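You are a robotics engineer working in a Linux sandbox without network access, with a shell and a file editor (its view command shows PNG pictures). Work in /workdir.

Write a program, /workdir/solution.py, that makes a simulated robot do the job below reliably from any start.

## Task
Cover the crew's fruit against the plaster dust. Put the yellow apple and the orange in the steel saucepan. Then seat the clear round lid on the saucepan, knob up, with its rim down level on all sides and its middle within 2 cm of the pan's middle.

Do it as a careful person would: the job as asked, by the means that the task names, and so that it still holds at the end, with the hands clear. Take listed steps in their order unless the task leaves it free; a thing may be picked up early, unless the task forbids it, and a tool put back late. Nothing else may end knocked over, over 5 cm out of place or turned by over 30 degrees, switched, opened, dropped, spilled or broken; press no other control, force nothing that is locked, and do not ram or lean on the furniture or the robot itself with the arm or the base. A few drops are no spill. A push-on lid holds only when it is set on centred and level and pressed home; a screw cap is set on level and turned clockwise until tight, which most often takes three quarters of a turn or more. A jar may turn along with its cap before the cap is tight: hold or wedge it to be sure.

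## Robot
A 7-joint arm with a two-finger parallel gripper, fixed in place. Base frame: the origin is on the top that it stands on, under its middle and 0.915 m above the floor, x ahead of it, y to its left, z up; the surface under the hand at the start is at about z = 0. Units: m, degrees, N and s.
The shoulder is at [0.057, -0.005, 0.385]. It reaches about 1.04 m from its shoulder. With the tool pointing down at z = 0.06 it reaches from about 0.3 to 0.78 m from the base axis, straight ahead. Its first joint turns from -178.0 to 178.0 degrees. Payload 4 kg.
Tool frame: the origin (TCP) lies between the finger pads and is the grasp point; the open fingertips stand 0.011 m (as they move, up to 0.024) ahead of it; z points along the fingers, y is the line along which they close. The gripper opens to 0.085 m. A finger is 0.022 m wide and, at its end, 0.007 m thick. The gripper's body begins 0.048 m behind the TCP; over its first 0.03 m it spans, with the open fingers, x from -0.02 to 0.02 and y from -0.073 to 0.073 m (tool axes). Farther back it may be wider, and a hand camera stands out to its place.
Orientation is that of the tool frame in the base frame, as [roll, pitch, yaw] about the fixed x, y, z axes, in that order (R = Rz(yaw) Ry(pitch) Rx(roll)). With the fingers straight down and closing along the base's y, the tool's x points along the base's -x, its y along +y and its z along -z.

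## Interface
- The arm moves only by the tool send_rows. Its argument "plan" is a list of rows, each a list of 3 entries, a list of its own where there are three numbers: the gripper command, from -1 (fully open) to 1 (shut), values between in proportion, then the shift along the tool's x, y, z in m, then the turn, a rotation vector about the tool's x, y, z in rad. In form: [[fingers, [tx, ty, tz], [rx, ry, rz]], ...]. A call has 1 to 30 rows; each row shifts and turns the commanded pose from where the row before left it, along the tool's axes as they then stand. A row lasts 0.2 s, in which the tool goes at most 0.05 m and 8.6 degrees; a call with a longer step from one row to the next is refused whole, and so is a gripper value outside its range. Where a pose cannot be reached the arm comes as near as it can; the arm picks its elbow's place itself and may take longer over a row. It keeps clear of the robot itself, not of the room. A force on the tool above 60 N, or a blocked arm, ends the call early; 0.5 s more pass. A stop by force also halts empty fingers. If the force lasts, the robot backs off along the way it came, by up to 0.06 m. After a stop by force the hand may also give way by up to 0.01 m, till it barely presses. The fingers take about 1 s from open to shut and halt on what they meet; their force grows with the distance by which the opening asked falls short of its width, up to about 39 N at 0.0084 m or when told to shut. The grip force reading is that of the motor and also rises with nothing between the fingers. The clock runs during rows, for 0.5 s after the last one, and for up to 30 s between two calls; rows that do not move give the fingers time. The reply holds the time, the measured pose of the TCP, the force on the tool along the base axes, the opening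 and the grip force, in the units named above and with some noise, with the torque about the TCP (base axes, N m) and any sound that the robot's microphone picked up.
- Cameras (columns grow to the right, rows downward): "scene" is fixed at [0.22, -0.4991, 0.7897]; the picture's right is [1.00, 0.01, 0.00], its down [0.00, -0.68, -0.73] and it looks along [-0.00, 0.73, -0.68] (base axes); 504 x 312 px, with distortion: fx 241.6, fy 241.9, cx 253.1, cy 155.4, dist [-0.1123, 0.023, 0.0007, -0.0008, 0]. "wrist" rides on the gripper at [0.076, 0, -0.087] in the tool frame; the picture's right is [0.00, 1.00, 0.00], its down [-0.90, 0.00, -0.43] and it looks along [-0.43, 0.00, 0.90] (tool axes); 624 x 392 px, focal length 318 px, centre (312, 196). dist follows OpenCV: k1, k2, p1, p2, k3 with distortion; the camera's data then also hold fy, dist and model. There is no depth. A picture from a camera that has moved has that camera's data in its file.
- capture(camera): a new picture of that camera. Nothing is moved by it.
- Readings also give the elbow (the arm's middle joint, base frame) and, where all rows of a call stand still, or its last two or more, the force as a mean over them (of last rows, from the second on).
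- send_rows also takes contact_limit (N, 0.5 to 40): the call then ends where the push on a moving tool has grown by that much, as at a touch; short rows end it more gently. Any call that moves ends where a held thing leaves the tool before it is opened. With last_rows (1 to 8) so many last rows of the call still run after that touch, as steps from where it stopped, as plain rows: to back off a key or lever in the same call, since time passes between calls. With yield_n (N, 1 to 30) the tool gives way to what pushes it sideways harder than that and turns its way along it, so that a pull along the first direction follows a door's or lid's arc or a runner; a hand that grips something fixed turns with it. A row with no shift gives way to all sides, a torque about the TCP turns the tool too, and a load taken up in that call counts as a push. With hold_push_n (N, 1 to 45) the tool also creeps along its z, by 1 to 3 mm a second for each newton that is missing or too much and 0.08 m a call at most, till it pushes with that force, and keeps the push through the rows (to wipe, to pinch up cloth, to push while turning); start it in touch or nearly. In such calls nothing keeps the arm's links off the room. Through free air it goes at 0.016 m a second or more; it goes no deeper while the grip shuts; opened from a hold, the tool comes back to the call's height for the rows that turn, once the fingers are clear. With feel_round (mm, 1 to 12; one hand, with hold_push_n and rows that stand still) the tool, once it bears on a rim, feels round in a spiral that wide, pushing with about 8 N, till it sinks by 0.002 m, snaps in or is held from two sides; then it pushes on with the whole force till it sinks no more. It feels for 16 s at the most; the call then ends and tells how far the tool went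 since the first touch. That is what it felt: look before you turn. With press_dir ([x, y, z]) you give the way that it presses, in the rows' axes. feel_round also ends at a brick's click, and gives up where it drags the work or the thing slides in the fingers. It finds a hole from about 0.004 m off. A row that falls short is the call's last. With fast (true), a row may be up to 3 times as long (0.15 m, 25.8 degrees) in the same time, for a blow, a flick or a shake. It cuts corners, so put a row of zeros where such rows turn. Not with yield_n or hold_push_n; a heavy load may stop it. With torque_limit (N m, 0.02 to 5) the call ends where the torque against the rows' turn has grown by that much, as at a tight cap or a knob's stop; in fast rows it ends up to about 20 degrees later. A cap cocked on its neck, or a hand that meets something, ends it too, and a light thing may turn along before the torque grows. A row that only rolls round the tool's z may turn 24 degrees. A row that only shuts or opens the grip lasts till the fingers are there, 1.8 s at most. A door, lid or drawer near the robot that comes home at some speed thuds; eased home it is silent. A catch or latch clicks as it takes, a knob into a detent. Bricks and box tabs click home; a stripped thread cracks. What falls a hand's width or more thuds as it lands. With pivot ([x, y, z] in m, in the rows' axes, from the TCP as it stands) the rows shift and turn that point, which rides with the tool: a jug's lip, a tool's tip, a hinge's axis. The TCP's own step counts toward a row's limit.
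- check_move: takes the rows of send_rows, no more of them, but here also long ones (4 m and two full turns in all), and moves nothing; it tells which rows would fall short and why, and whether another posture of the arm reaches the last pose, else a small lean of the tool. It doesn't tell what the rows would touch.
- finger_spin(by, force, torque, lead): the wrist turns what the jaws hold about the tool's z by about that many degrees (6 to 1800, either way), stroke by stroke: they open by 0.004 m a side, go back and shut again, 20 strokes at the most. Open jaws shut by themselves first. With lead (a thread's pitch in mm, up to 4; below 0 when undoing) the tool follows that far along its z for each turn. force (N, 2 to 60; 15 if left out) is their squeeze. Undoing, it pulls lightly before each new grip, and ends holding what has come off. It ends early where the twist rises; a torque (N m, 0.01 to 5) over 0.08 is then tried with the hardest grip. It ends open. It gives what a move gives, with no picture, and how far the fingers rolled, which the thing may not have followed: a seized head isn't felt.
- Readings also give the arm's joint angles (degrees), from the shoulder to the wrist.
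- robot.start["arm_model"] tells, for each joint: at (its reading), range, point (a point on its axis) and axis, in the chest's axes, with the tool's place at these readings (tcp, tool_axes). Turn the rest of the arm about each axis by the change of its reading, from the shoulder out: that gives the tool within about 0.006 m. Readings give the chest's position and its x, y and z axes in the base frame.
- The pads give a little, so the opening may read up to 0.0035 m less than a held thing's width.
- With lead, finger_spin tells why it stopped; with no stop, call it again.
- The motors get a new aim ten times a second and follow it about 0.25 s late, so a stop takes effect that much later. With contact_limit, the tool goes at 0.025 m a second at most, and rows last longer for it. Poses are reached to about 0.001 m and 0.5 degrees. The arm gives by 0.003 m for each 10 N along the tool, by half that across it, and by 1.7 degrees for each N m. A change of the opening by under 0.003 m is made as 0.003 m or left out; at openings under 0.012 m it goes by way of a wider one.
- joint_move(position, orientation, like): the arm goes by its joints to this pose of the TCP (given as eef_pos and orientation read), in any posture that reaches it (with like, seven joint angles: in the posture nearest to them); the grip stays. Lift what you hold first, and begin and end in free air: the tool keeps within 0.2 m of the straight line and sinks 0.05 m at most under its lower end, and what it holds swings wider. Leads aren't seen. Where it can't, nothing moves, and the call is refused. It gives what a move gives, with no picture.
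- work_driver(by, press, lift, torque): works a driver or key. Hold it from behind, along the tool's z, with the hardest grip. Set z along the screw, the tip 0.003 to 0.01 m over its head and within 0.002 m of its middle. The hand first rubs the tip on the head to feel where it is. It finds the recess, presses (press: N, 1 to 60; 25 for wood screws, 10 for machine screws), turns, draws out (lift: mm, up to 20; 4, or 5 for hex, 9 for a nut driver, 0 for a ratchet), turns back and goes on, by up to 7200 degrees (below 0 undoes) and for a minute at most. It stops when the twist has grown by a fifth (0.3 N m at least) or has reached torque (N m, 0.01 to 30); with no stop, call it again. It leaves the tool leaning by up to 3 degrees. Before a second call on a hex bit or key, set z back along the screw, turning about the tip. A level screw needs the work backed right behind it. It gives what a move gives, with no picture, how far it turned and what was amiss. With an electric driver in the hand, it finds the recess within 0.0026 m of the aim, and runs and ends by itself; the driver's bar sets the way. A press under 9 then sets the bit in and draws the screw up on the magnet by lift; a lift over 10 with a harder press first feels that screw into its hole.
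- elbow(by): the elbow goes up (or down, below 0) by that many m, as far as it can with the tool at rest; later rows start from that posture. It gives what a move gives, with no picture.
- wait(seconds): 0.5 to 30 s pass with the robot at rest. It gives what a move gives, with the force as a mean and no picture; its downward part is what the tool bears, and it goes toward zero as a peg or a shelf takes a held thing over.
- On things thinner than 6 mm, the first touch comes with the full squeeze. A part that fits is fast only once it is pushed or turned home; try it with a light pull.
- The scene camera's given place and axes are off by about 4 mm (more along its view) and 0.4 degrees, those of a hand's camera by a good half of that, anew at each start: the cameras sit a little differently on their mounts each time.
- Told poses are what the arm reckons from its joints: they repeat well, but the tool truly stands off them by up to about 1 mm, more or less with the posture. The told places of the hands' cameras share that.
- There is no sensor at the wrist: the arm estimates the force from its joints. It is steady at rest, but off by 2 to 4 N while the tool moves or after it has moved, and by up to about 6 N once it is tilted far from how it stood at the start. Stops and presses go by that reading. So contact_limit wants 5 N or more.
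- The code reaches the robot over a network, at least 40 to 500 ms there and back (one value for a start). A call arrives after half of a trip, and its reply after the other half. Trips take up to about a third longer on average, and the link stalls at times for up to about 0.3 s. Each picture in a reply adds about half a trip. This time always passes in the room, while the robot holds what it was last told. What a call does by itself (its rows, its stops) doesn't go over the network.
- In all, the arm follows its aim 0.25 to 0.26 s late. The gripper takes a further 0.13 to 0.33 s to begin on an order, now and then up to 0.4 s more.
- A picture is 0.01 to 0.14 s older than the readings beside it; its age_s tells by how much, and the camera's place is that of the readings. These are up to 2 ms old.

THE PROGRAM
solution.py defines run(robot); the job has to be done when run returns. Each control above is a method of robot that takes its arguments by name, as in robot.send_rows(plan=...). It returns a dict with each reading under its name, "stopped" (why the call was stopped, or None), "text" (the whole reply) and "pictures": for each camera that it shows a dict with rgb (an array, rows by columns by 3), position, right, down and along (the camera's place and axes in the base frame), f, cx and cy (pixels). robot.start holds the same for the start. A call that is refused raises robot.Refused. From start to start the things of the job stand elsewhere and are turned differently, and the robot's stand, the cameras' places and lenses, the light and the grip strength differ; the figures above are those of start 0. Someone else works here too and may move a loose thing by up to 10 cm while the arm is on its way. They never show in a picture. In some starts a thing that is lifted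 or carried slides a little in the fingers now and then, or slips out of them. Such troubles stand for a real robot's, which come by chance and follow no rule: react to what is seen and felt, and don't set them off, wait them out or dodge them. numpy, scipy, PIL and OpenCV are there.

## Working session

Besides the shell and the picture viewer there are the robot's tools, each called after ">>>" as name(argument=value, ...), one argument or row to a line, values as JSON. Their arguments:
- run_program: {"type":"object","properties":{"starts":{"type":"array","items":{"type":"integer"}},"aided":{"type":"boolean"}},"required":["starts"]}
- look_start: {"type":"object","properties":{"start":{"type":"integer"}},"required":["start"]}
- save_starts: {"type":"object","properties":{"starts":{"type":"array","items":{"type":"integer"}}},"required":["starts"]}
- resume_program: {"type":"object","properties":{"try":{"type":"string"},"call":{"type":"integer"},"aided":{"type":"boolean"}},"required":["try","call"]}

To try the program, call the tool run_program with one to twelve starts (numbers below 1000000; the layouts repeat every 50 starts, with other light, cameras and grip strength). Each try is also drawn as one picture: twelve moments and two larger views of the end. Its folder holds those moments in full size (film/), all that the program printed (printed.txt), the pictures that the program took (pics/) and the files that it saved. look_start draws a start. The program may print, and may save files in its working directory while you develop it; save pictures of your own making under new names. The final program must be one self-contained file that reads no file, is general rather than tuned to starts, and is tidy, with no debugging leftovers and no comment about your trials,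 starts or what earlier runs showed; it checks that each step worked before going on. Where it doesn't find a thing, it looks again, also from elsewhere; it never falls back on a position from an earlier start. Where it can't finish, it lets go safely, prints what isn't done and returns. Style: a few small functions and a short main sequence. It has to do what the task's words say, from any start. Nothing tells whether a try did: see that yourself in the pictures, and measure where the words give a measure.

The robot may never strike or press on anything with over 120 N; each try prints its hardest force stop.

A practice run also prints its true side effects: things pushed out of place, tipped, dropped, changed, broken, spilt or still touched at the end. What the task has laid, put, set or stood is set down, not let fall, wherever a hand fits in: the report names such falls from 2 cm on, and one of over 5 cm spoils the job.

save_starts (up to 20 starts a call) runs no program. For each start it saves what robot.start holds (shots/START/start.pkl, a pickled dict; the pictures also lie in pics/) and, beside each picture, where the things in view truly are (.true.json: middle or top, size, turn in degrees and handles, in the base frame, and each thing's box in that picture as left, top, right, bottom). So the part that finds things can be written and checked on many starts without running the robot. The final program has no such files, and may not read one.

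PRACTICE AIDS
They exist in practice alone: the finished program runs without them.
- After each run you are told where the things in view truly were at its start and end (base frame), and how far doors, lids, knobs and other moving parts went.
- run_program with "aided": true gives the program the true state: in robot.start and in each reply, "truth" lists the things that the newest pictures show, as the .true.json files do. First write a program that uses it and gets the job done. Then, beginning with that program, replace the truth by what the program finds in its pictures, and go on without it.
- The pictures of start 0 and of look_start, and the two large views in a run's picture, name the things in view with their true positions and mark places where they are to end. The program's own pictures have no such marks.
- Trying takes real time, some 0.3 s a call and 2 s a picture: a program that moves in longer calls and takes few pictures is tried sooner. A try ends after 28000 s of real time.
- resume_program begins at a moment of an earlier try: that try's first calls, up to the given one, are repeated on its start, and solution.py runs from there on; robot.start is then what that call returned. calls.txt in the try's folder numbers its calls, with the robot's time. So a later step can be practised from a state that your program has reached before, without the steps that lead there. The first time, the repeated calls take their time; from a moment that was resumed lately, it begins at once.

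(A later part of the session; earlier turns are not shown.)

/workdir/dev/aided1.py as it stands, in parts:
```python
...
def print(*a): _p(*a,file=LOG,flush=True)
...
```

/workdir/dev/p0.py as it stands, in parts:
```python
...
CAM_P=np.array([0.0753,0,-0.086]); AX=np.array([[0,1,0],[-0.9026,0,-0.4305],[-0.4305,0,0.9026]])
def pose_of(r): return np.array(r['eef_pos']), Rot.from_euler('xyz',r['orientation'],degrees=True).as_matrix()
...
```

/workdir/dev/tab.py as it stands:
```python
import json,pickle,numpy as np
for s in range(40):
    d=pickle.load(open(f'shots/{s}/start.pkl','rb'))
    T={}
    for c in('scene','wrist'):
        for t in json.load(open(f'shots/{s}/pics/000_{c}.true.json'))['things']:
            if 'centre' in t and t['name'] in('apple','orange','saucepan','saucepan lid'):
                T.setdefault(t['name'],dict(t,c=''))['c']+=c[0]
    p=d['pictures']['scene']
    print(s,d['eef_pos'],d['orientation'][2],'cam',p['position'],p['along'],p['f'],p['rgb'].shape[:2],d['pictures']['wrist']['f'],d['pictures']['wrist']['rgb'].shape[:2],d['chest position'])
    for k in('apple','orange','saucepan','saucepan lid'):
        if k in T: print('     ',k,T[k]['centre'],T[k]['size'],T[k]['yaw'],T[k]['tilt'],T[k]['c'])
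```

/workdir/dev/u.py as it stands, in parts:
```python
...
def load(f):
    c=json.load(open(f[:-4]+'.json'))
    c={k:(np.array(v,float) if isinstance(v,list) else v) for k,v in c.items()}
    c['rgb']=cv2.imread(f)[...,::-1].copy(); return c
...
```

```bash
cd /workdir && ls . dev runs && cat dev/base.py && cat dev/aided1.py
```

```text
.:
dev
pics
runs
shots
solution.py
start0

dev:
aided1.py
base.py
g1.py
g2.py
g3.py
m.py
m_scene_0.png
m_scene_12.png
m_scene_24.png
m_scene_36.png
m_wrist_0.png
m_wrist_12.png
m_wrist_24.png
m_wrist_36.png
mont.py
p0.py
short.sh
tab.py
tr.py
u.py
v.png

runs:
002_start1
004_start0
005_start0
006_start0
007_start1
007_start11
007_start12
007_start13
007_start16
007_start2
007_start3
007_start4
007_start5
007_start6
007_start7
007_start9
008_start13
008_start2
008_start5
008_start7
009_start1
009_start5
import numpy as np, cv2, pickle, time
from scipy.spatial.transform import Rotation as Rot
np.set_printoptions(precision=4,suppress=True,linewidth=200)
UP=np.array([0,0,1.])
def unit(v):
    v=np.asarray(v,float); return v/np.linalg.norm(v)
def frame(z, x):
    z=unit(z); x=np.asarray(x,float); x=unit(x-z*(x@z)); return np.column_stack([x,np.cross(z,x),z])
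def heading(a): return np.array([np.cos(np.radians(a)),np.sin(np.radians(a)),0])
def lean(yaw,tilt):
    """camera side towards yaw; tilt>0 points the fingers towards that side too"""
    h=heading(yaw); t=np.radians(tilt); return frame(h*np.sin(t)-UP*np.cos(t),h*np.cos(t)+UP*np.sin(t))
def pose_of(r):
    return np.array(r['eef_pos']), Rot.from_euler('xyz',r['orientation'],degrees=True).as_matrix()
class Arm:
    def __init__(s,robot):
        s.robot=robot; s.r=robot.start; s.p,s.R=pose_of(s.r); s.g=-1.0
    def rows(s,p,R,step=0.04,ang=7.5):
        rv=Rot.from_matrix(s.R.T@R).as_rotvec()
        n=max(1,int(np.ceil(max(np.linalg.norm(p-s.p)/step,np.degrees(np.linalg.norm(rv))/ang))))
        out=[];Rc=s.R
        for i in range(n):
            out.append([s.g,(Rc.T@(p-s.p)/n).tolist(),(rv/n).tolist()]); Rc=Rc@Rot.from_rotvec(rv/n).as_matrix()
        return out
    def log(s,what,p,R):
        m,M=pose_of(s.r)
        print(what,p.round(3),'err',((m-p)*1000).round(1),'%.2f'%np.degrees(Rot.from_matrix(M.T@R).magnitude()),s.r['stopped'],'F',s.r['ft_force'],'o',s.r['opening'],s.r['grasp_force'],np.round(s.r['joint angles']).astype(int),'t',s.r['t'],[l for l in s.r['text'].split('\n') if 'sound' in l or 'hear' in l])
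    def go(s,p,R=None,step=0.04,ang=7.5,**kw):
        p=np.asarray(p,float); R=s.R if R is None else R
        rows=s.rows(p,R,step,ang)
        for i in range(0,len(rows),30):
            s.r=s.robot.send_rows(plan=rows[i:i+30],**kw)
            if s.r['stopped']: break
        s.log('go',p,R)
        s.p,s.R=pose_of(s.r) if s.r['stopped'] else (p,R)
        return s.r
    def jump(s,p,R,like):
        s.r=s.robot.joint_move(position=list(map(float,p)),orientation=Rot.from_matrix(R).as_euler('xyz',degrees=True).tolist(),like=like)
        s.log('jump',np.array(p),R); s.p,s.R=np.array(p),R
    def grip(s,g):
        s.g=g; s.r=s.robot.send_rows(plan=[[g,[0,0,0],[0,0,0]]]); s.log('grip',s.p,s.R); return s.r
    def wait(s,t=0.5):
        s.r=s.robot.wait(seconds=t); s.log('wait',s.p,s.R)
    def cap(s,cam='wrist'):
        r=s.robot.capture(camera=cam); s.T=getattr(s,'T',{})
        for t in r.get('truth',[]):
            if 'centre' in t and t['name'] in('apple','orange','saucepan','saucepan lid'): s.T[t['name']]=t
        c=r['pictures'][cam]; m,M=pose_of(s.r)
        print('  cap',M.T@(c['position']-m),[(t['name'],t['centre'],t['yaw'],t['tilt']) for t in r.get('truth',[]) if 'centre' in t and t['name'] in('apple','orange','saucepan','saucepan lid')])
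        return c
import numpy as np, cv2, pickle, time
from scipy.spatial.transform import Rotation as Rot
np.set_printoptions(precision=4,suppress=True,linewidth=200)
UP=np.array([0,0,1.])
LOG=open('log.txt','w');_p=print
def print(*a): _p(*a,file=LOG,flush=True)
def unit(v):
    v=np.asarray(v,float); return v/np.linalg.norm(v)
def frame(z, x):
    z=unit(z); x=np.asarray(x,float); x=unit(x-z*(x@z)); return np.column_stack([x,np.cross(z,x),z])
def heading(a): return np.array([np.cos(np.radians(a)),np.sin(np.radians(a)),0])
def lean(yaw,tilt):
    """camera side towards yaw; tilt>0 points the fingers towards that side too"""
    h=heading(yaw); t=np.radians(tilt); return frame(h*np.sin(t)-UP*np.cos(t),h*np.cos(t)+UP*np.sin(t))
def pose_of(r):
    return np.array(r['eef_pos']), Rot.from_euler('xyz',r['orientation'],degrees=True).as_matrix()
class Arm:
    def __init__(s,robot):
        s.robot=robot; s.r=robot.start; s.p,s.R=pose_of(s.r); s.g=-1.0
    def rows(s,p,R,step=0.04,ang=7.5):
        rv=Rot.from_matrix(s.R.T@R).as_rotvec()
        n=max(1,int(np.ceil(max(np.linalg.norm(p-s.p)/step,np.degrees(np.linalg.norm(rv))/ang))))
        out=[];Rc=s.R
        for i in range(n):
            out.append([s.g,(Rc.T@(p-s.p)/n).tolist(),(rv/n).tolist()]); Rc=Rc@Rot.from_rotvec(rv/n).as_matrix()
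        return out
    def log(s,what,p,R):
        m,M=pose_of(s.r)
        print(what,p.round(3),'err',((m-p)*1000).round(1),'%.2f'%np.degrees(Rot.from_matrix(M.T@R).magnitude()),s.r['stopped'],'F',s.r['ft_force'],'o',s.r['opening'],s.r['grasp_force'],np.round(s.r['joint angles']).astype(int),'t',s.r['t'],[l for l in s.r['text'].split('\n') if 'sound' in l or 'hear' in l])
    def go(s,p,R=None,step=0.04,ang=7.5,**kw):
        p=np.asarray(p,float); R=s.R if R is None else R
        rows=s.rows(p,R,step,ang)
        for i in range(0,len(rows),30):
            s.r=s.robot.send_rows(plan=rows[i:i+30],**kw)
            if s.r['stopped']: break
        s.log('go',p,R)
        s.p,s.R=pose_of(s.r) if s.r['stopped'] else (p,R)
        return s.r
    def jump(s,p,R,like):
        s.r=s.robot.joint_move(position=list(map(float,p)),orientation=Rot.from_matrix(R).as_euler('xyz',degrees=True).tolist(),like=like)
        s.log('jump',np.array(p),R); s.p,s.R=np.array(p),R
    def grip(s,g):
        s.g=g; s.r=s.robot.send_rows(plan=[[g,[0,0,0],[0,0,0]]]); s.log('grip',s.p,s.R); return s.r
    def wait(s,t=0.5):
        s.r=s.robot.wait(seconds=t); s.log('wait',s.p,s.R)
    def cap(s,cam='wrist'):
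        r=s.robot.capture(camera=cam); s.T=getattr(s,'T',{})
        for t in r.get('truth',[]):
            if 'centre' in t and t['name'] in('apple','orange','saucepan','saucepan lid'): s.T[t['name']]=t
        s.n=getattr(s,'n',0)+1; pickle.dump(dict(c=r['pictures'][cam],r=s.r,truth=r.get('truth')),open('cap%02d.pkl'%s.n,'wb'))
        c=r['pictures'][cam]; m,M=pose_of(s.r)
        print('  cap',s.n,[(t['name'],t['centre'],t['yaw'],t['tilt']) for t in r.get('truth',[]) if 'centre' in t and t['name'] in('apple','orange','saucepan','saucepan lid')])
        return c
def az(p): return np.degrees(np.arctan2(p[1],p[0]-0.06))
def tilt_for(p):
    for t in range(20,70):
        w=p-0.31*lean(az(p),t)[:,2]
        if np.linalg.norm(w-[0.06,0,0.385])<0.712: return t
    return 70
def run(robot):
    a=Arm(robot)
    a.cap('scene')
    y0=az(a.T['apple']['centre'])
    a.go([a.p[0],a.p[1],0.40])
    a.jump(0.5*heading(y0)+0.40*UP,lean(y0,25),[y0,20,0,90,0,40,0]); a.wait(); a.cap()
    P=a.T['saucepan']; pan=np.array(P['centre'])-0.083*heading(P['yaw']); pan[2]=0
    names=sorted(['apple','orange'],key=lambda n:np.hypot(*a.T[n]['centre'][:2]))
    for n,side in zip(names,(90,-90)):
        c=np.array(a.T[n]['centre']); R=lean(az(c),tilt_for(c)); print(n,tilt_for(c))
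        a.go(c-0.1*R[:,2]+0.12*UP,R); a.cap(); c=np.array(a.T[n]['centre']); R=lean(az(c),tilt_for(c))
        a.go(c-0.07*R[:,2],R); a.cap(); c=np.array(a.T[n]['centre'])
        a.go(c+0.002*UP,R,step=0.02); a.cap()
        a.grip(1); a.cap()
        a.go(a.p+0.02*UP,step=0.02); a.cap()
        a.go([a.p[0]-0.03,a.p[1],0.17])
        P=a.T['saucepan']; pan=np.array(P['centre'])-0.083*heading(P['yaw']); pan[2]=0
        y=y0+side; R=lean(y,20); q=pan+0.04*heading(y)
        a.go(q+0.17*UP-0.03*heading(y),R); a.cap()
        a.go(q+0.09*UP-0.005*heading(y),R,step=0.02); a.wait()
        a.go(q+0.03*UP,R,step=0.005,contact_limit=6); a.wait(); a.cap()
        a.grip(2*(1-min(0.085,a.r['opening']+0.008)/0.085)-1); a.wait(); a.cap()
        a.go(a.p-0.12*R[:,2],step=0.02); a.cap(); a.g=-1
        a.go(pan+0.2*UP+0.03*heading(y0),lean(y0,0)); a.r=robot.elbow(by=0.3); a.log('elbow',a.p,a.R); a.cap()
    k=np.array(a.T['saucepan lid']['centre']); k[2]=0.052
    y=P['yaw']+90; R=lean(y,-28)
    a.go(k+0.2*UP+0.05*heading(y),lean(y,0)); a.cap(); k=np.array(a.T['saucepan lid']['centre']); k[2]=0.052
    a.grip(-0.5)
    a.go(k-0.08*R[:,2],R); a.cap(); k=np.array(a.T['saucepan lid']['centre']); k[2]=0.052
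    a.go(k-0.006*R[:,2],R,step=0.01,contact_limit=8); a.cap()
    a.grip(1); a.cap()
    a.go(a.p+0.006*UP+0.0*heading(y),step=0.01); a.wait(); a.cap()
    a.go(a.p+0.02*heading(y)+0.02*heading(y-90),step=0.01)
    a.go(a.p+0.01*UP+0.04*heading(y)+0.06*heading(y-90),step=0.02); a.cap()
    a.go(a.p+0.11*UP,step=0.02); a.cap()
    a.go(pan+0.18*UP,step=0.03); a.wait(); a.cap()
    a.go(pan+0.12*UP,step=0.005,contact_limit=6); a.wait(); a.cap()
    a.go(pan+0.12*UP,step=0.002,contact_limit=6); a.wait(); a.cap()
    a.grip(-0.5); a.wait(); a.cap()
    a.go(a.p-0.1*R[:,2],step=0.02); a.cap()
    a.go(pan+0.25*UP,lean(y,20)); a.cap()
    a.go(pan+0.25*UP+0.22*heading(y),lean(y,-30));
    a.go(pan+0.12*UP+0.18*heading(y),lean(y,-55)); a.cap(); a.cap('scene')
```

```bash
cd /workdir && cat dev/p0.py dev/u.py dev/tr.py dev/m.py dev/short.sh
```

```text
import numpy as np, cv2, pickle, glob
from scipy.spatial.transform import Rotation as Rot
from scipy.ndimage import map_coordinates
from scipy.optimize import minimize
np.set_printoptions(precision=4,suppress=True,linewidth=200)
CAM_P=np.array([0.0753,0,-0.086]); AX=np.array([[0,1,0],[-0.9026,0,-0.4305],[-0.4305,0,0.9026]])
def pose_of(r): return np.array(r['eef_pos']), Rot.from_euler('xyz',r['orientation'],degrees=True).as_matrix()
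class View:
    def __init__(s,c,pos,axes):
        s.rgb=c['rgb']; s.f=c['f']; s.c=np.array([c['cx'],c['cy']])-0.5; s.pos=pos; s.axes=axes
        s.grey=cv2.GaussianBlur(np.sqrt(s.rgb.astype(np.float32).mean(2)/255),(0,0),0.8)
        s.gy,s.gx=np.gradient(s.grey)
    def project(s,P):
        d=(P-s.pos)@s.axes.T; return s.c+s.f*d[...,:2]/np.maximum(d[...,2:],1e-3)
    def at(s,im,uv): return map_coordinates(im,[uv[...,1],uv[...,0]],order=1)
    def edge(s,P):
        """P: (..., n, 3) short curves -> coherence"""
        uv=s.project(P); t=np.gradient(uv,axis=-2); t/=np.linalg.norm(t,axis=-1,keepdims=True)+1e-9
        gx,gy=s.at(s.gx,uv),s.at(s.gy,uv)
        return (gx*t[...,1]-gy*t[...,0]).mean(-1)/(np.hypot(gx,gy).mean(-1)+0.025)
def pad_edges(zt=.011,xf=-.011,xn=.0088):
    L=lambda a,b:np.linspace(a,b,14); E=[]
    for k in(-1,1):
        e=[L([xn,k*.0485,zt],[xn,k*.0435,zt]),L([.007,k*.0425,zt],[-.007,k*.0425,zt]),L([xf,k*.0425,.006],[xf,k*.0425,-.008]),L([xf,k*.0425,-.008],[xf,k*.0425,-.022])]
        E+=[x if k<0 else x[::-1] for x in e]
    return np.array(E)
def calib(c,E=pad_edges()):
    v=View(c,CAM_P,AX)
    g=np.arange(-.006,.0061,.0005); S=np.stack(np.meshgrid(g,g,g,indexing='ij'),-1).reshape(-1,3)
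    f=lambda S:v.edge(E-S[...,None,None,:]).mean(-1)
    sc=f(S); s0=S[sc.argmax()]
    r=minimize(lambda s:-f(s/1000),s0*1000,method='Nelder-Mead',options=dict(initial_simplex=s0*1000+np.vstack([np.zeros(3),np.eye(3)*.3]),xatol=.02,fatol=1e-5))
    return r.x/1000,-r.fun,v.edge(E-r.x/1000)
if __name__=='__main__':
    out=[]
    for s in range(40):
        c=pickle.load(open(f'../shots/{s}/start.pkl','rb'))['pictures']['wrist']
        d,sc,e=calib(c); out.append(d*1000); line=f'{s} {(d*1000).round(1)} {sc:.2f}'
        if glob.glob(f'../runs/007_start{s}'):
            X=[pickle.load(open(f,'rb')) for f in sorted(glob.glob(f'../runs/007_start{s}/cap*.pkl'))[1:]]
            X=[x['c'] for x in X if x['r']['opening']>0.0848]
            for Y in (X[:1],X[:3],X):
                d,sc,e=calib(dict(c,rgb=np.mean([x['rgb'] for x in Y],0))); line+=f' | {(d*1000).round(1)} {sc:.2f}'
            print(line,e.round(1))
    print(np.mean(out,0),np.std(out,0),np.abs(out).max(0))
import json,cv2,numpy as np,pickle
def load(f):
    c=json.load(open(f[:-4]+'.json'))
    c={k:(np.array(v,float) if isinstance(v,list) else v) for k,v in c.items()}
    c['rgb']=cv2.imread(f)[...,::-1].copy(); return c
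def proj(c,P):
    d=np.asarray(P,float)-c['position']; z=d@c['along']; x=d@c['right']/z; y=d@c['down']/z
    if 'dist' in c:
        k1,k2,p1,p2,k3=c['dist']; r=x*x+y*y; s=1+r*(k1+r*(k2+r*k3))
        x,y=x*s+2*p1*x*y+p2*(r+2*x*x), y*s+p1*(r+2*y*y)+2*p2*x*y
    return np.stack([c['cx']+c['f']*x,c['cy']+c.get('fy',c['f'])*y],-1)
def ray(c,u,v):
    d=c['along']+c['right']*(u-c['cx'])/c['f']+c['down']*(v-c['cy'])/c['f']; return d/np.linalg.norm(d)
def circ(x,y,z,r,n=72):
    a=np.linspace(0,2*np.pi,n,endpoint=False); return np.c_[x+r*np.cos(a),y+r*np.sin(a),np.full(n,z)]
def crop(c,box,s,pts=()):
    x0,y0,x1,y1=box
    im=cv2.resize(c['rgb'][y0:y1,x0:x1,::-1],None,fx=s,fy=s,interpolation=cv2.INTER_CUBIC)
    for P,col in pts:
        for u,v in proj(c,P): cv2.circle(im,(int(round((u-x0)*s)),int(round((v-y0)*s))),1,col,-1)
    return im
import pickle,sys,glob,numpy as np
from scipy.spatial.transform import Rotation as Rot
np.set_printoptions(precision=3,suppress=True)
for d in sys.argv[1:]:
    print('==',d); last={}
    for f in sorted(glob.glob(d+'/cap*.pkl')):
        x=pickle.load(open(f,'rb')); r=x['r']; p=np.array(r['eef_pos']); R=Rot.from_euler('xyz',r['orientation'],degrees=True).as_matrix()
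        for t in x['truth']:
            n=t['name']
            if 'centre' in t and n in('apple','orange','saucepan','saucepan lid'):
                c=np.array(t['centre']); rel=R.T@(c-p); held=r['grasp_force']>5 and np.linalg.norm(rel)<0.04
                if n in last:
                    c0,rel0,h0,t0=last[n]
                    if held and h0:
                        if np.linalg.norm(rel-rel0)>0.0025: print(f[-6:-4],n,'slid',rel0,rel,'tilt',t['tilt'],r['opening'],r['grasp_force'])
                    elif np.linalg.norm(c-c0)>0.006: print(f[-6:-4],n,'moved',c0,c,'tilt',t['tilt'],'yaw',t['yaw'],'tcp',p)
                last[n]=(c,rel,held,t['tilt'])
import sys,cv2,numpy as np,os
out=sys.argv[1]; cols=int(sys.argv[2]); ims=[]
for f in sys.argv[3:]:
    im=cv2.resize(cv2.imread(f),(624,392)); cv2.putText(im,os.path.basename(f)[:-4],(5,20),0,0.6,(0,255,0),2); ims.append(im)
while len(ims)%cols: ims.append(np.zeros_like(ims[0]))
cv2.imwrite(out,np.vstack([np.hstack(ims[i:i+cols]) for i in range(0,len(ims),cols)]))
sed -e "s/stopped in row \([0-9]*\): the force on the tool changed.*got/TOUCH/; s/saucepan lid/lid/g; s/saucepan/pan/g; s/[']//g; s/ None//; s/, /,/g; s/  */ /g" "$@"
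```

```bash
cd /workdir && cat > dev/cm.py <<'E'
import sys,cv2,numpy as np,pickle,os
out=sys.argv[1]; cols=int(sys.argv[2]); ims=[]
for f in sys.argv[3:]:
    x=pickle.load(open(f,'rb')); c=x['c'] if 'c' in x else x['pictures']['wrist']
    im=cv2.resize(np.ascontiguousarray(c['rgb'][...,::-1]),(624,392)); cv2.putText(im,f.split('/')[-2][-8:]+'/'+os.path.basename(f)[:-4],(5,20),0,0.6,(0,255,0),2); ims.append(im)
while len(ims)%cols: ims.append(np.zeros_like(ims[0]))
cv2.imwrite(out,np.vstack([np.hstack(ims[i:i+cols]) for i in range(0,len(ims),cols)]))
E
python3 dev/cm.py dev/v.png 3 runs/007_start1/cap{02,03,04,05,07,08,09,11,12,22,23,24}.pkl; python3 dev/cm.py dev/v2.png 3 runs/007_start1/cap{25,26,27,28,29,30,31,32,33,34,35,36}.pkl; ls runs/007_start1
```

```text
calls.txt
cap01.pkl
cap02.pkl
cap03.pkl
cap04.pkl
cap05.pkl
cap06.pkl
cap07.pkl
cap08.pkl
cap09.pkl
cap10.pkl
cap11.pkl
cap12.pkl
cap13.pkl
cap14.pkl
cap15.pkl
cap16.pkl
cap17.pkl
cap18.pkl
cap19.pkl
cap20.pkl
cap21.pkl
cap22.pkl
cap23.pkl
cap24.pkl
cap25.pkl
cap26.pkl
cap27.pkl
cap28.pkl
cap29.pkl
cap30.pkl
cap31.pkl
cap32.pkl
cap33.pkl
cap34.pkl
cap35.pkl
cap36.pkl
cap37.pkl
film
film.png
log.txt
pics
printed.txt
solution.py
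```

View /workdir/dev/v.png

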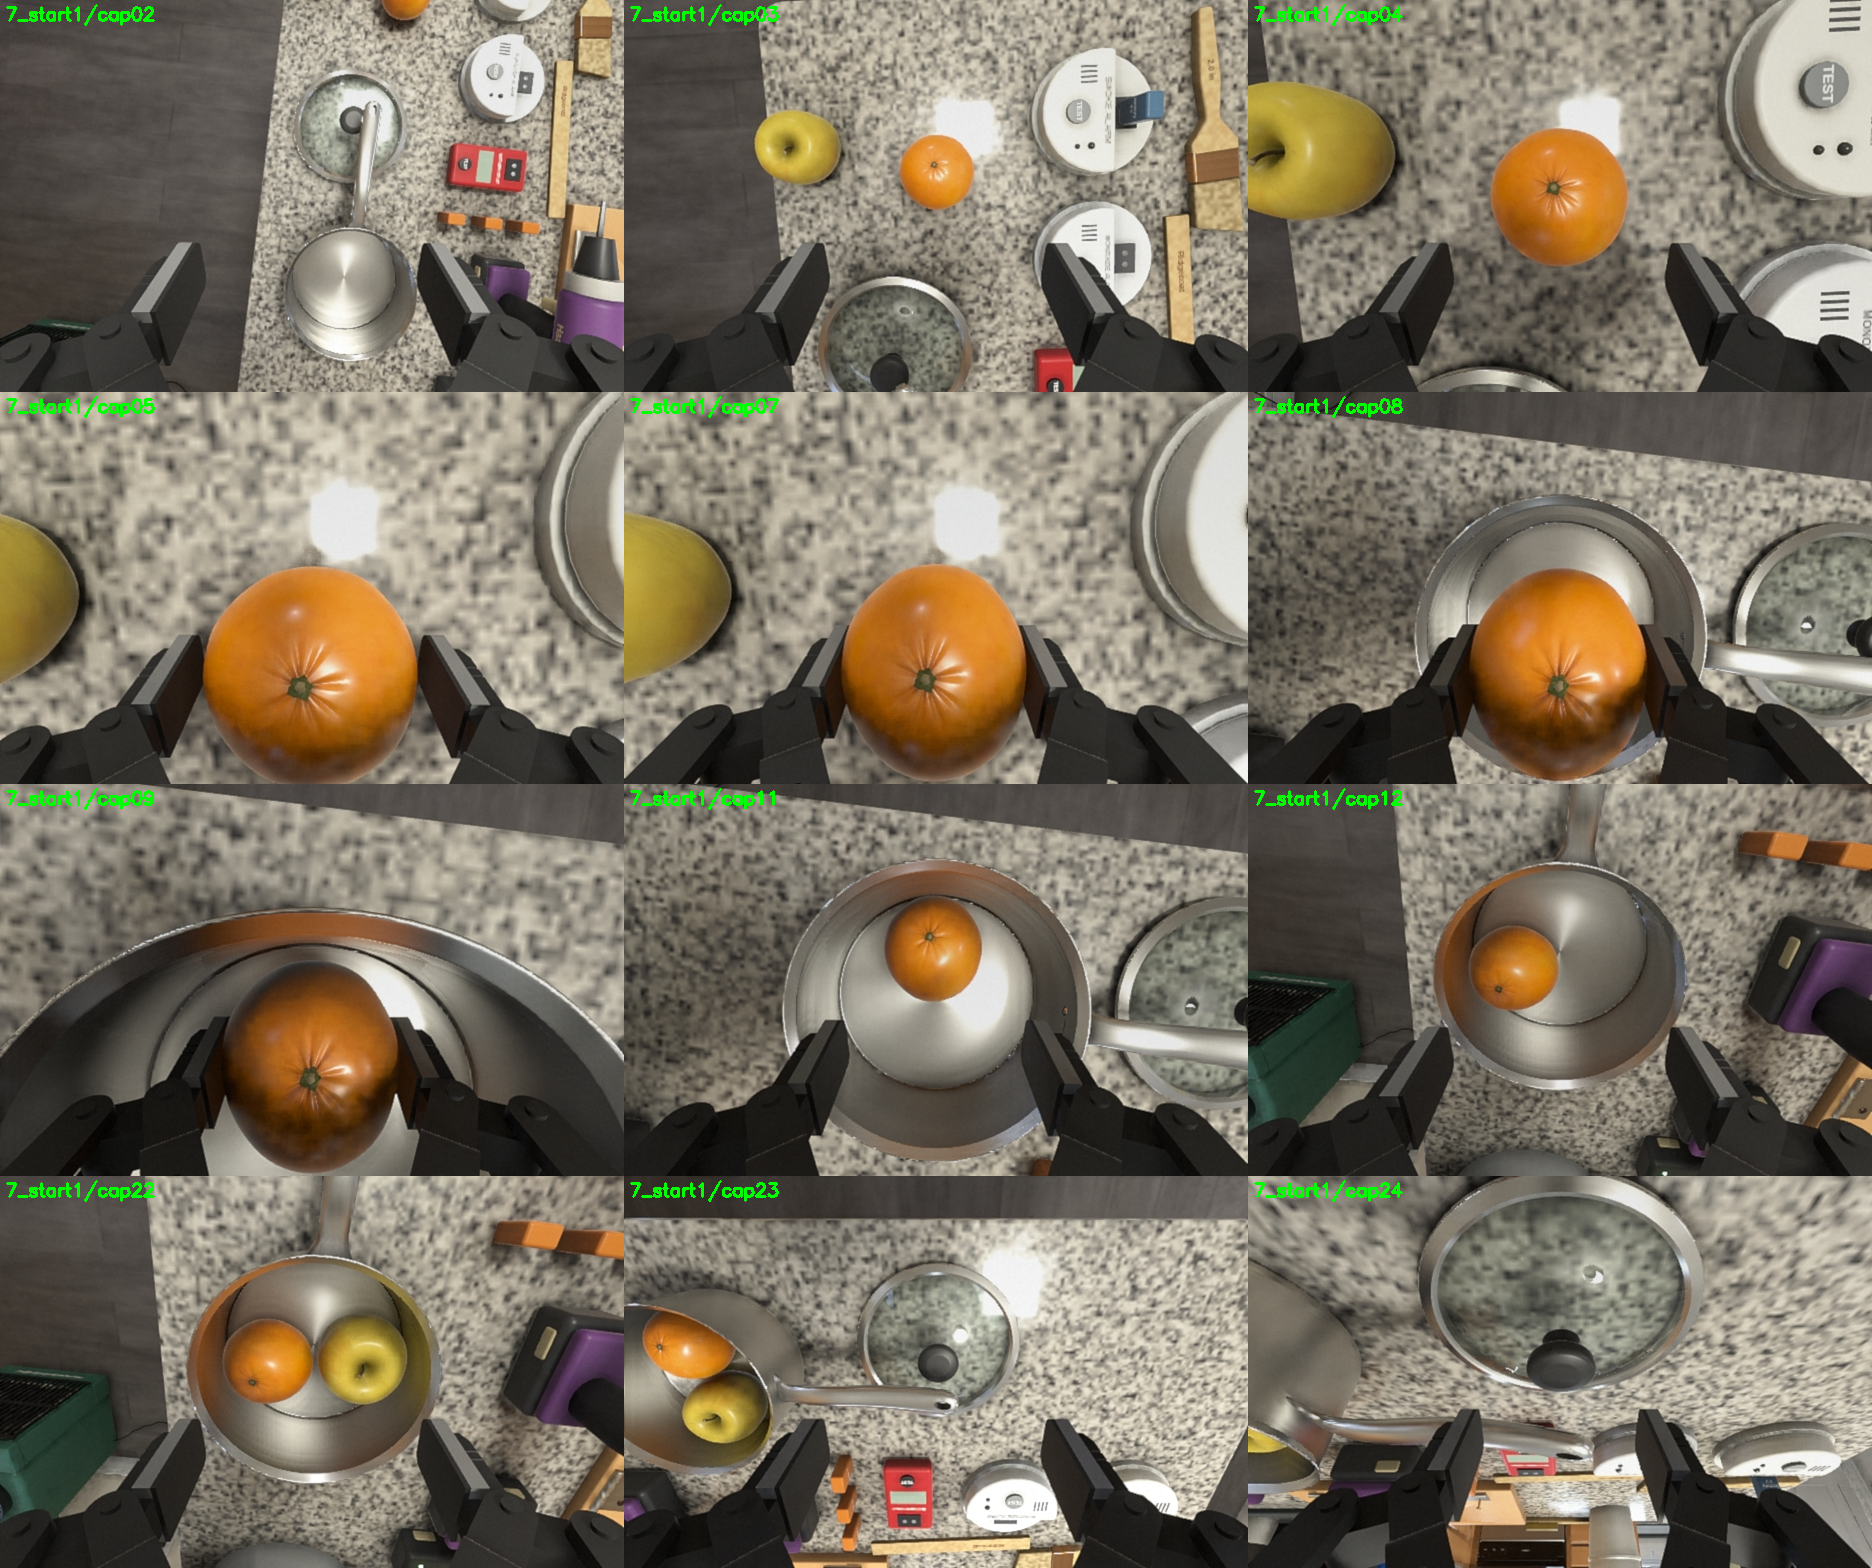

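View /workdir/dev/v2.png

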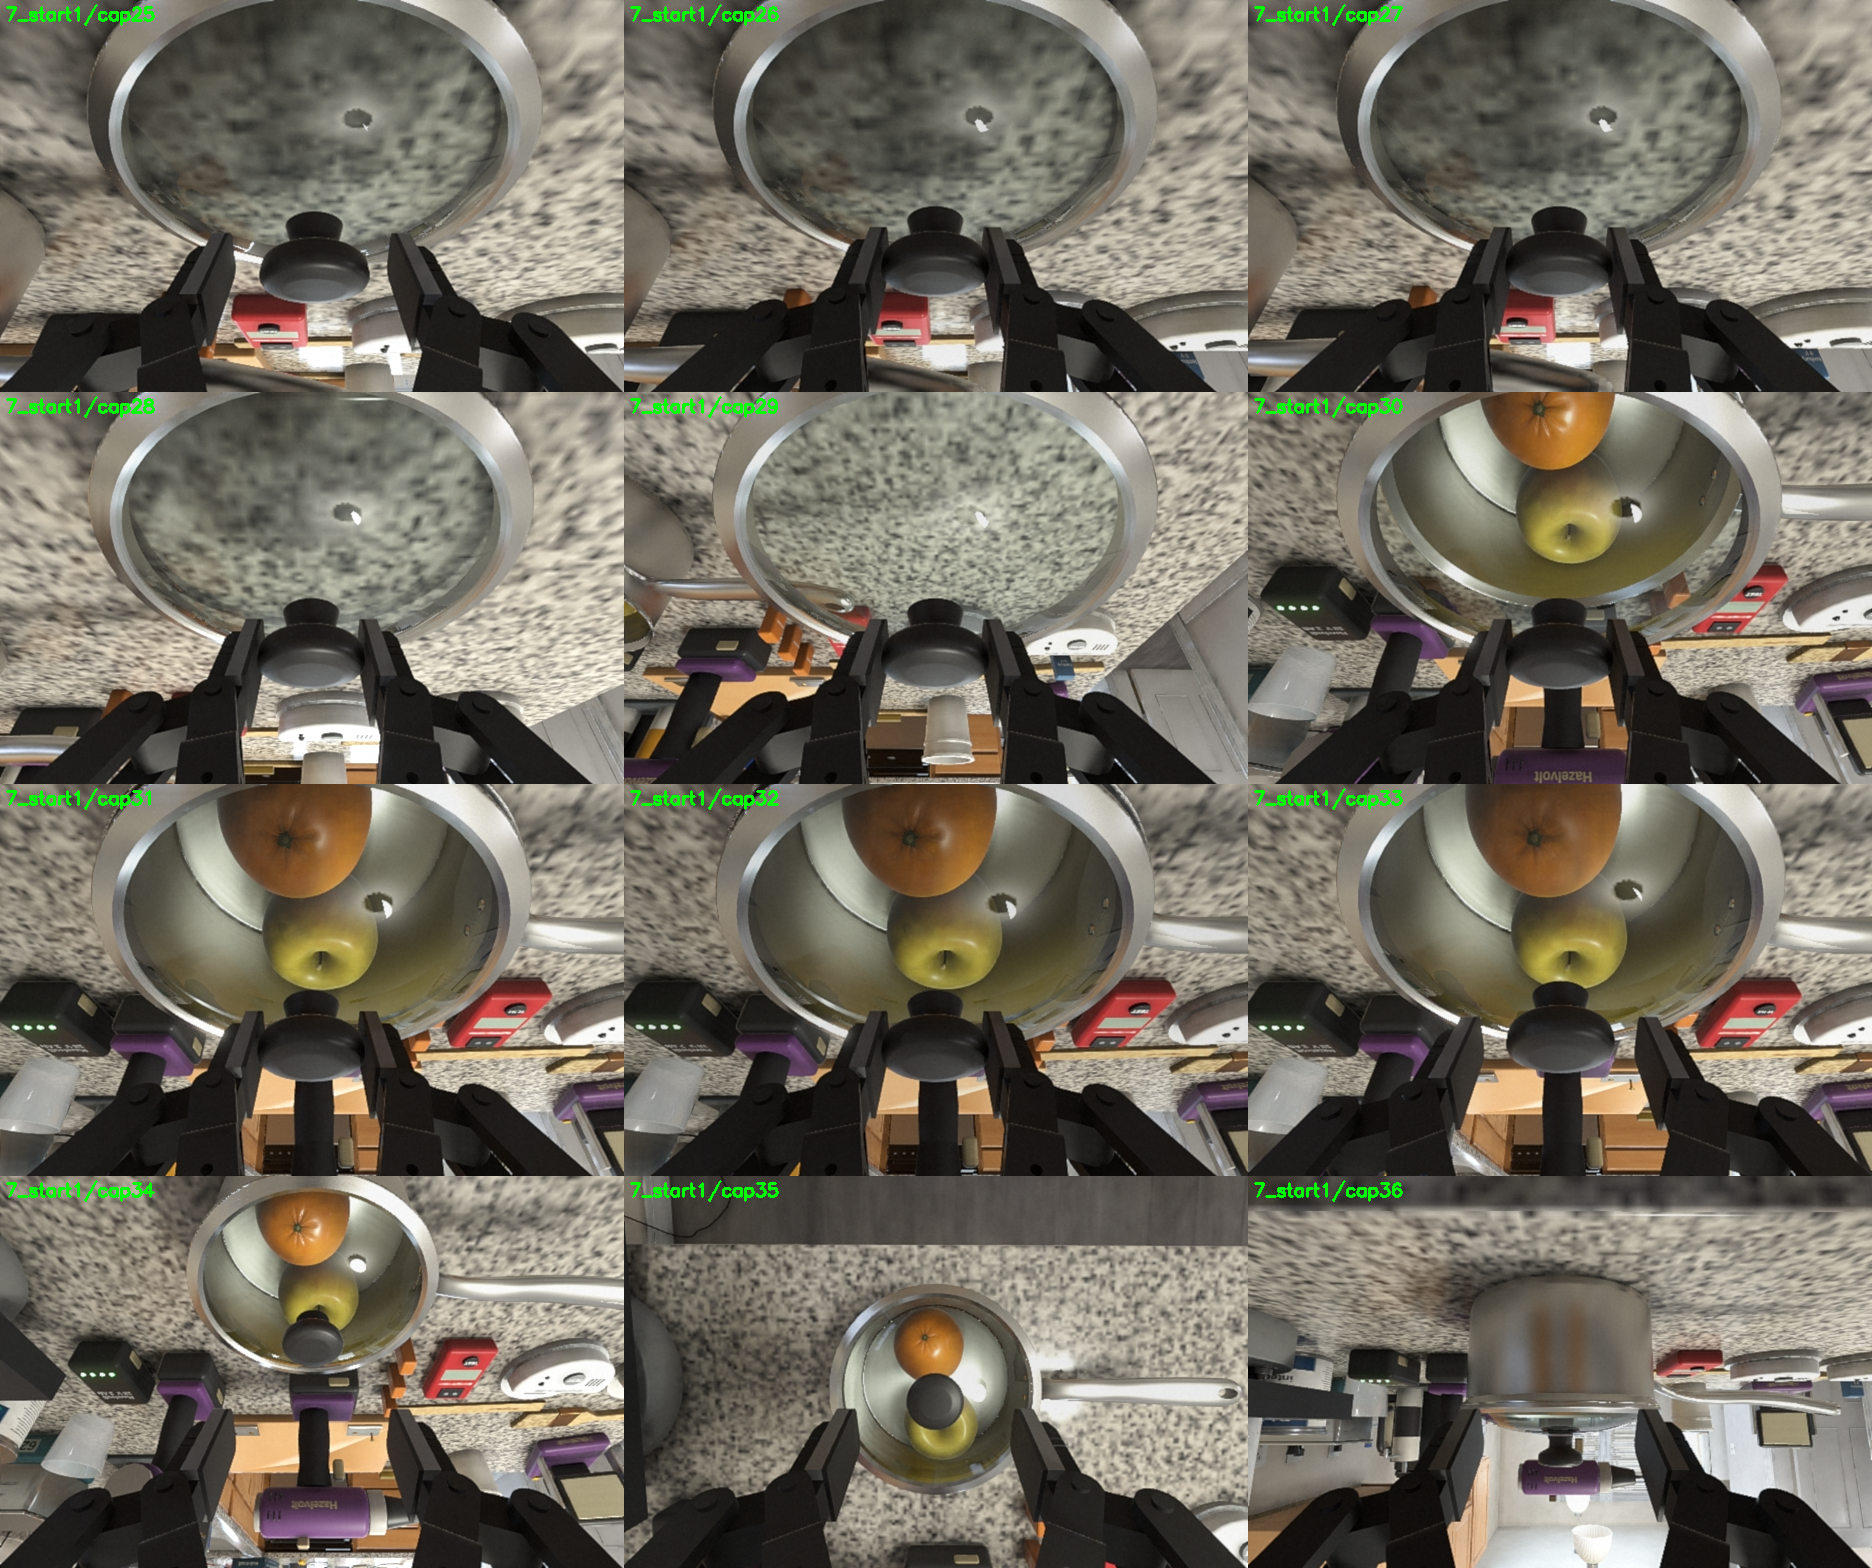

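```bash
cd /workdir/dev && python3 tab.py 2>/dev/null | head -50 | cut -c1-200; python3 - <<'E'
import pickle,numpy as np
from p0 import *
for n in (2,3,8,12,23,24,26,30,35):
    x=pickle.load(open('../runs/007_start1/cap%02d.pkl'%n,'rb')); c=x['c']; p,R=pose_of(x['r'])
    A=np.array([c['right'],c['down'],c['along']])
    print(n,((c['position']-(p+R@CAM_P))*1000).round(1), np.degrees(Rot.from_matrix((AX@R.T).T@A).as_rotvec()).round(2),[t for t in x['truth'] if 'saucepan' in t['name']] if n==35 else '')
E
```

```text
2 [-0.5 -1.2  0. ] [-0.02 -0.01 -0.02] 
3 [-1.  -0.7 -0.6] [-0.    0.03  0.03] 
8 [-0.5 -1.2  0.3] [-0.02 -0.05  0.06] 
12 [-0.  -1.1 -0.2] [-0.03 -0.05 -0.03] 
23 [-0.5 -1.1 -0.5] [-0.07 -0.01  0.1 ] 
24 [-0.5 -0.4 -0.6] [-0.01 -0.08 -0.01] 
26 [-0.5 -0.4 -0.5] [-0.04 -0.   -0.03] 
30 [-0.4 -0.3 -0.5] [ 0.01 -0.05  0.01] 
35 [-0.3 -1.7 -0.4] [-0.08 -0.04  0.07] [{'name': 'saucepan', 'top': [0.399, -0.001, 0.005], 'size': [0.122, 0.122], 'yaw': 0.0}, {'name': 'saucepan lid', 'centre': [0.399, -0.001, 0.115], 'size': [0.18, 0.18, 0.058], 'yaw': 180.0, 'tilt': 0, 'foot_top_z': [0.086, 0.145], 'handles': [[0.399, -0.001, 0.139]]}, {'name': 'saucepan', 'centre': [0.482, -0.001, 0.049], 'size': [0.344, 0.178, 0.097], 'yaw': 0.0, 'tilt': 0, 'foot_top_z': [0.0, 0.097], 'handles': [[0.592, -0.001, 0.085]]}]
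```

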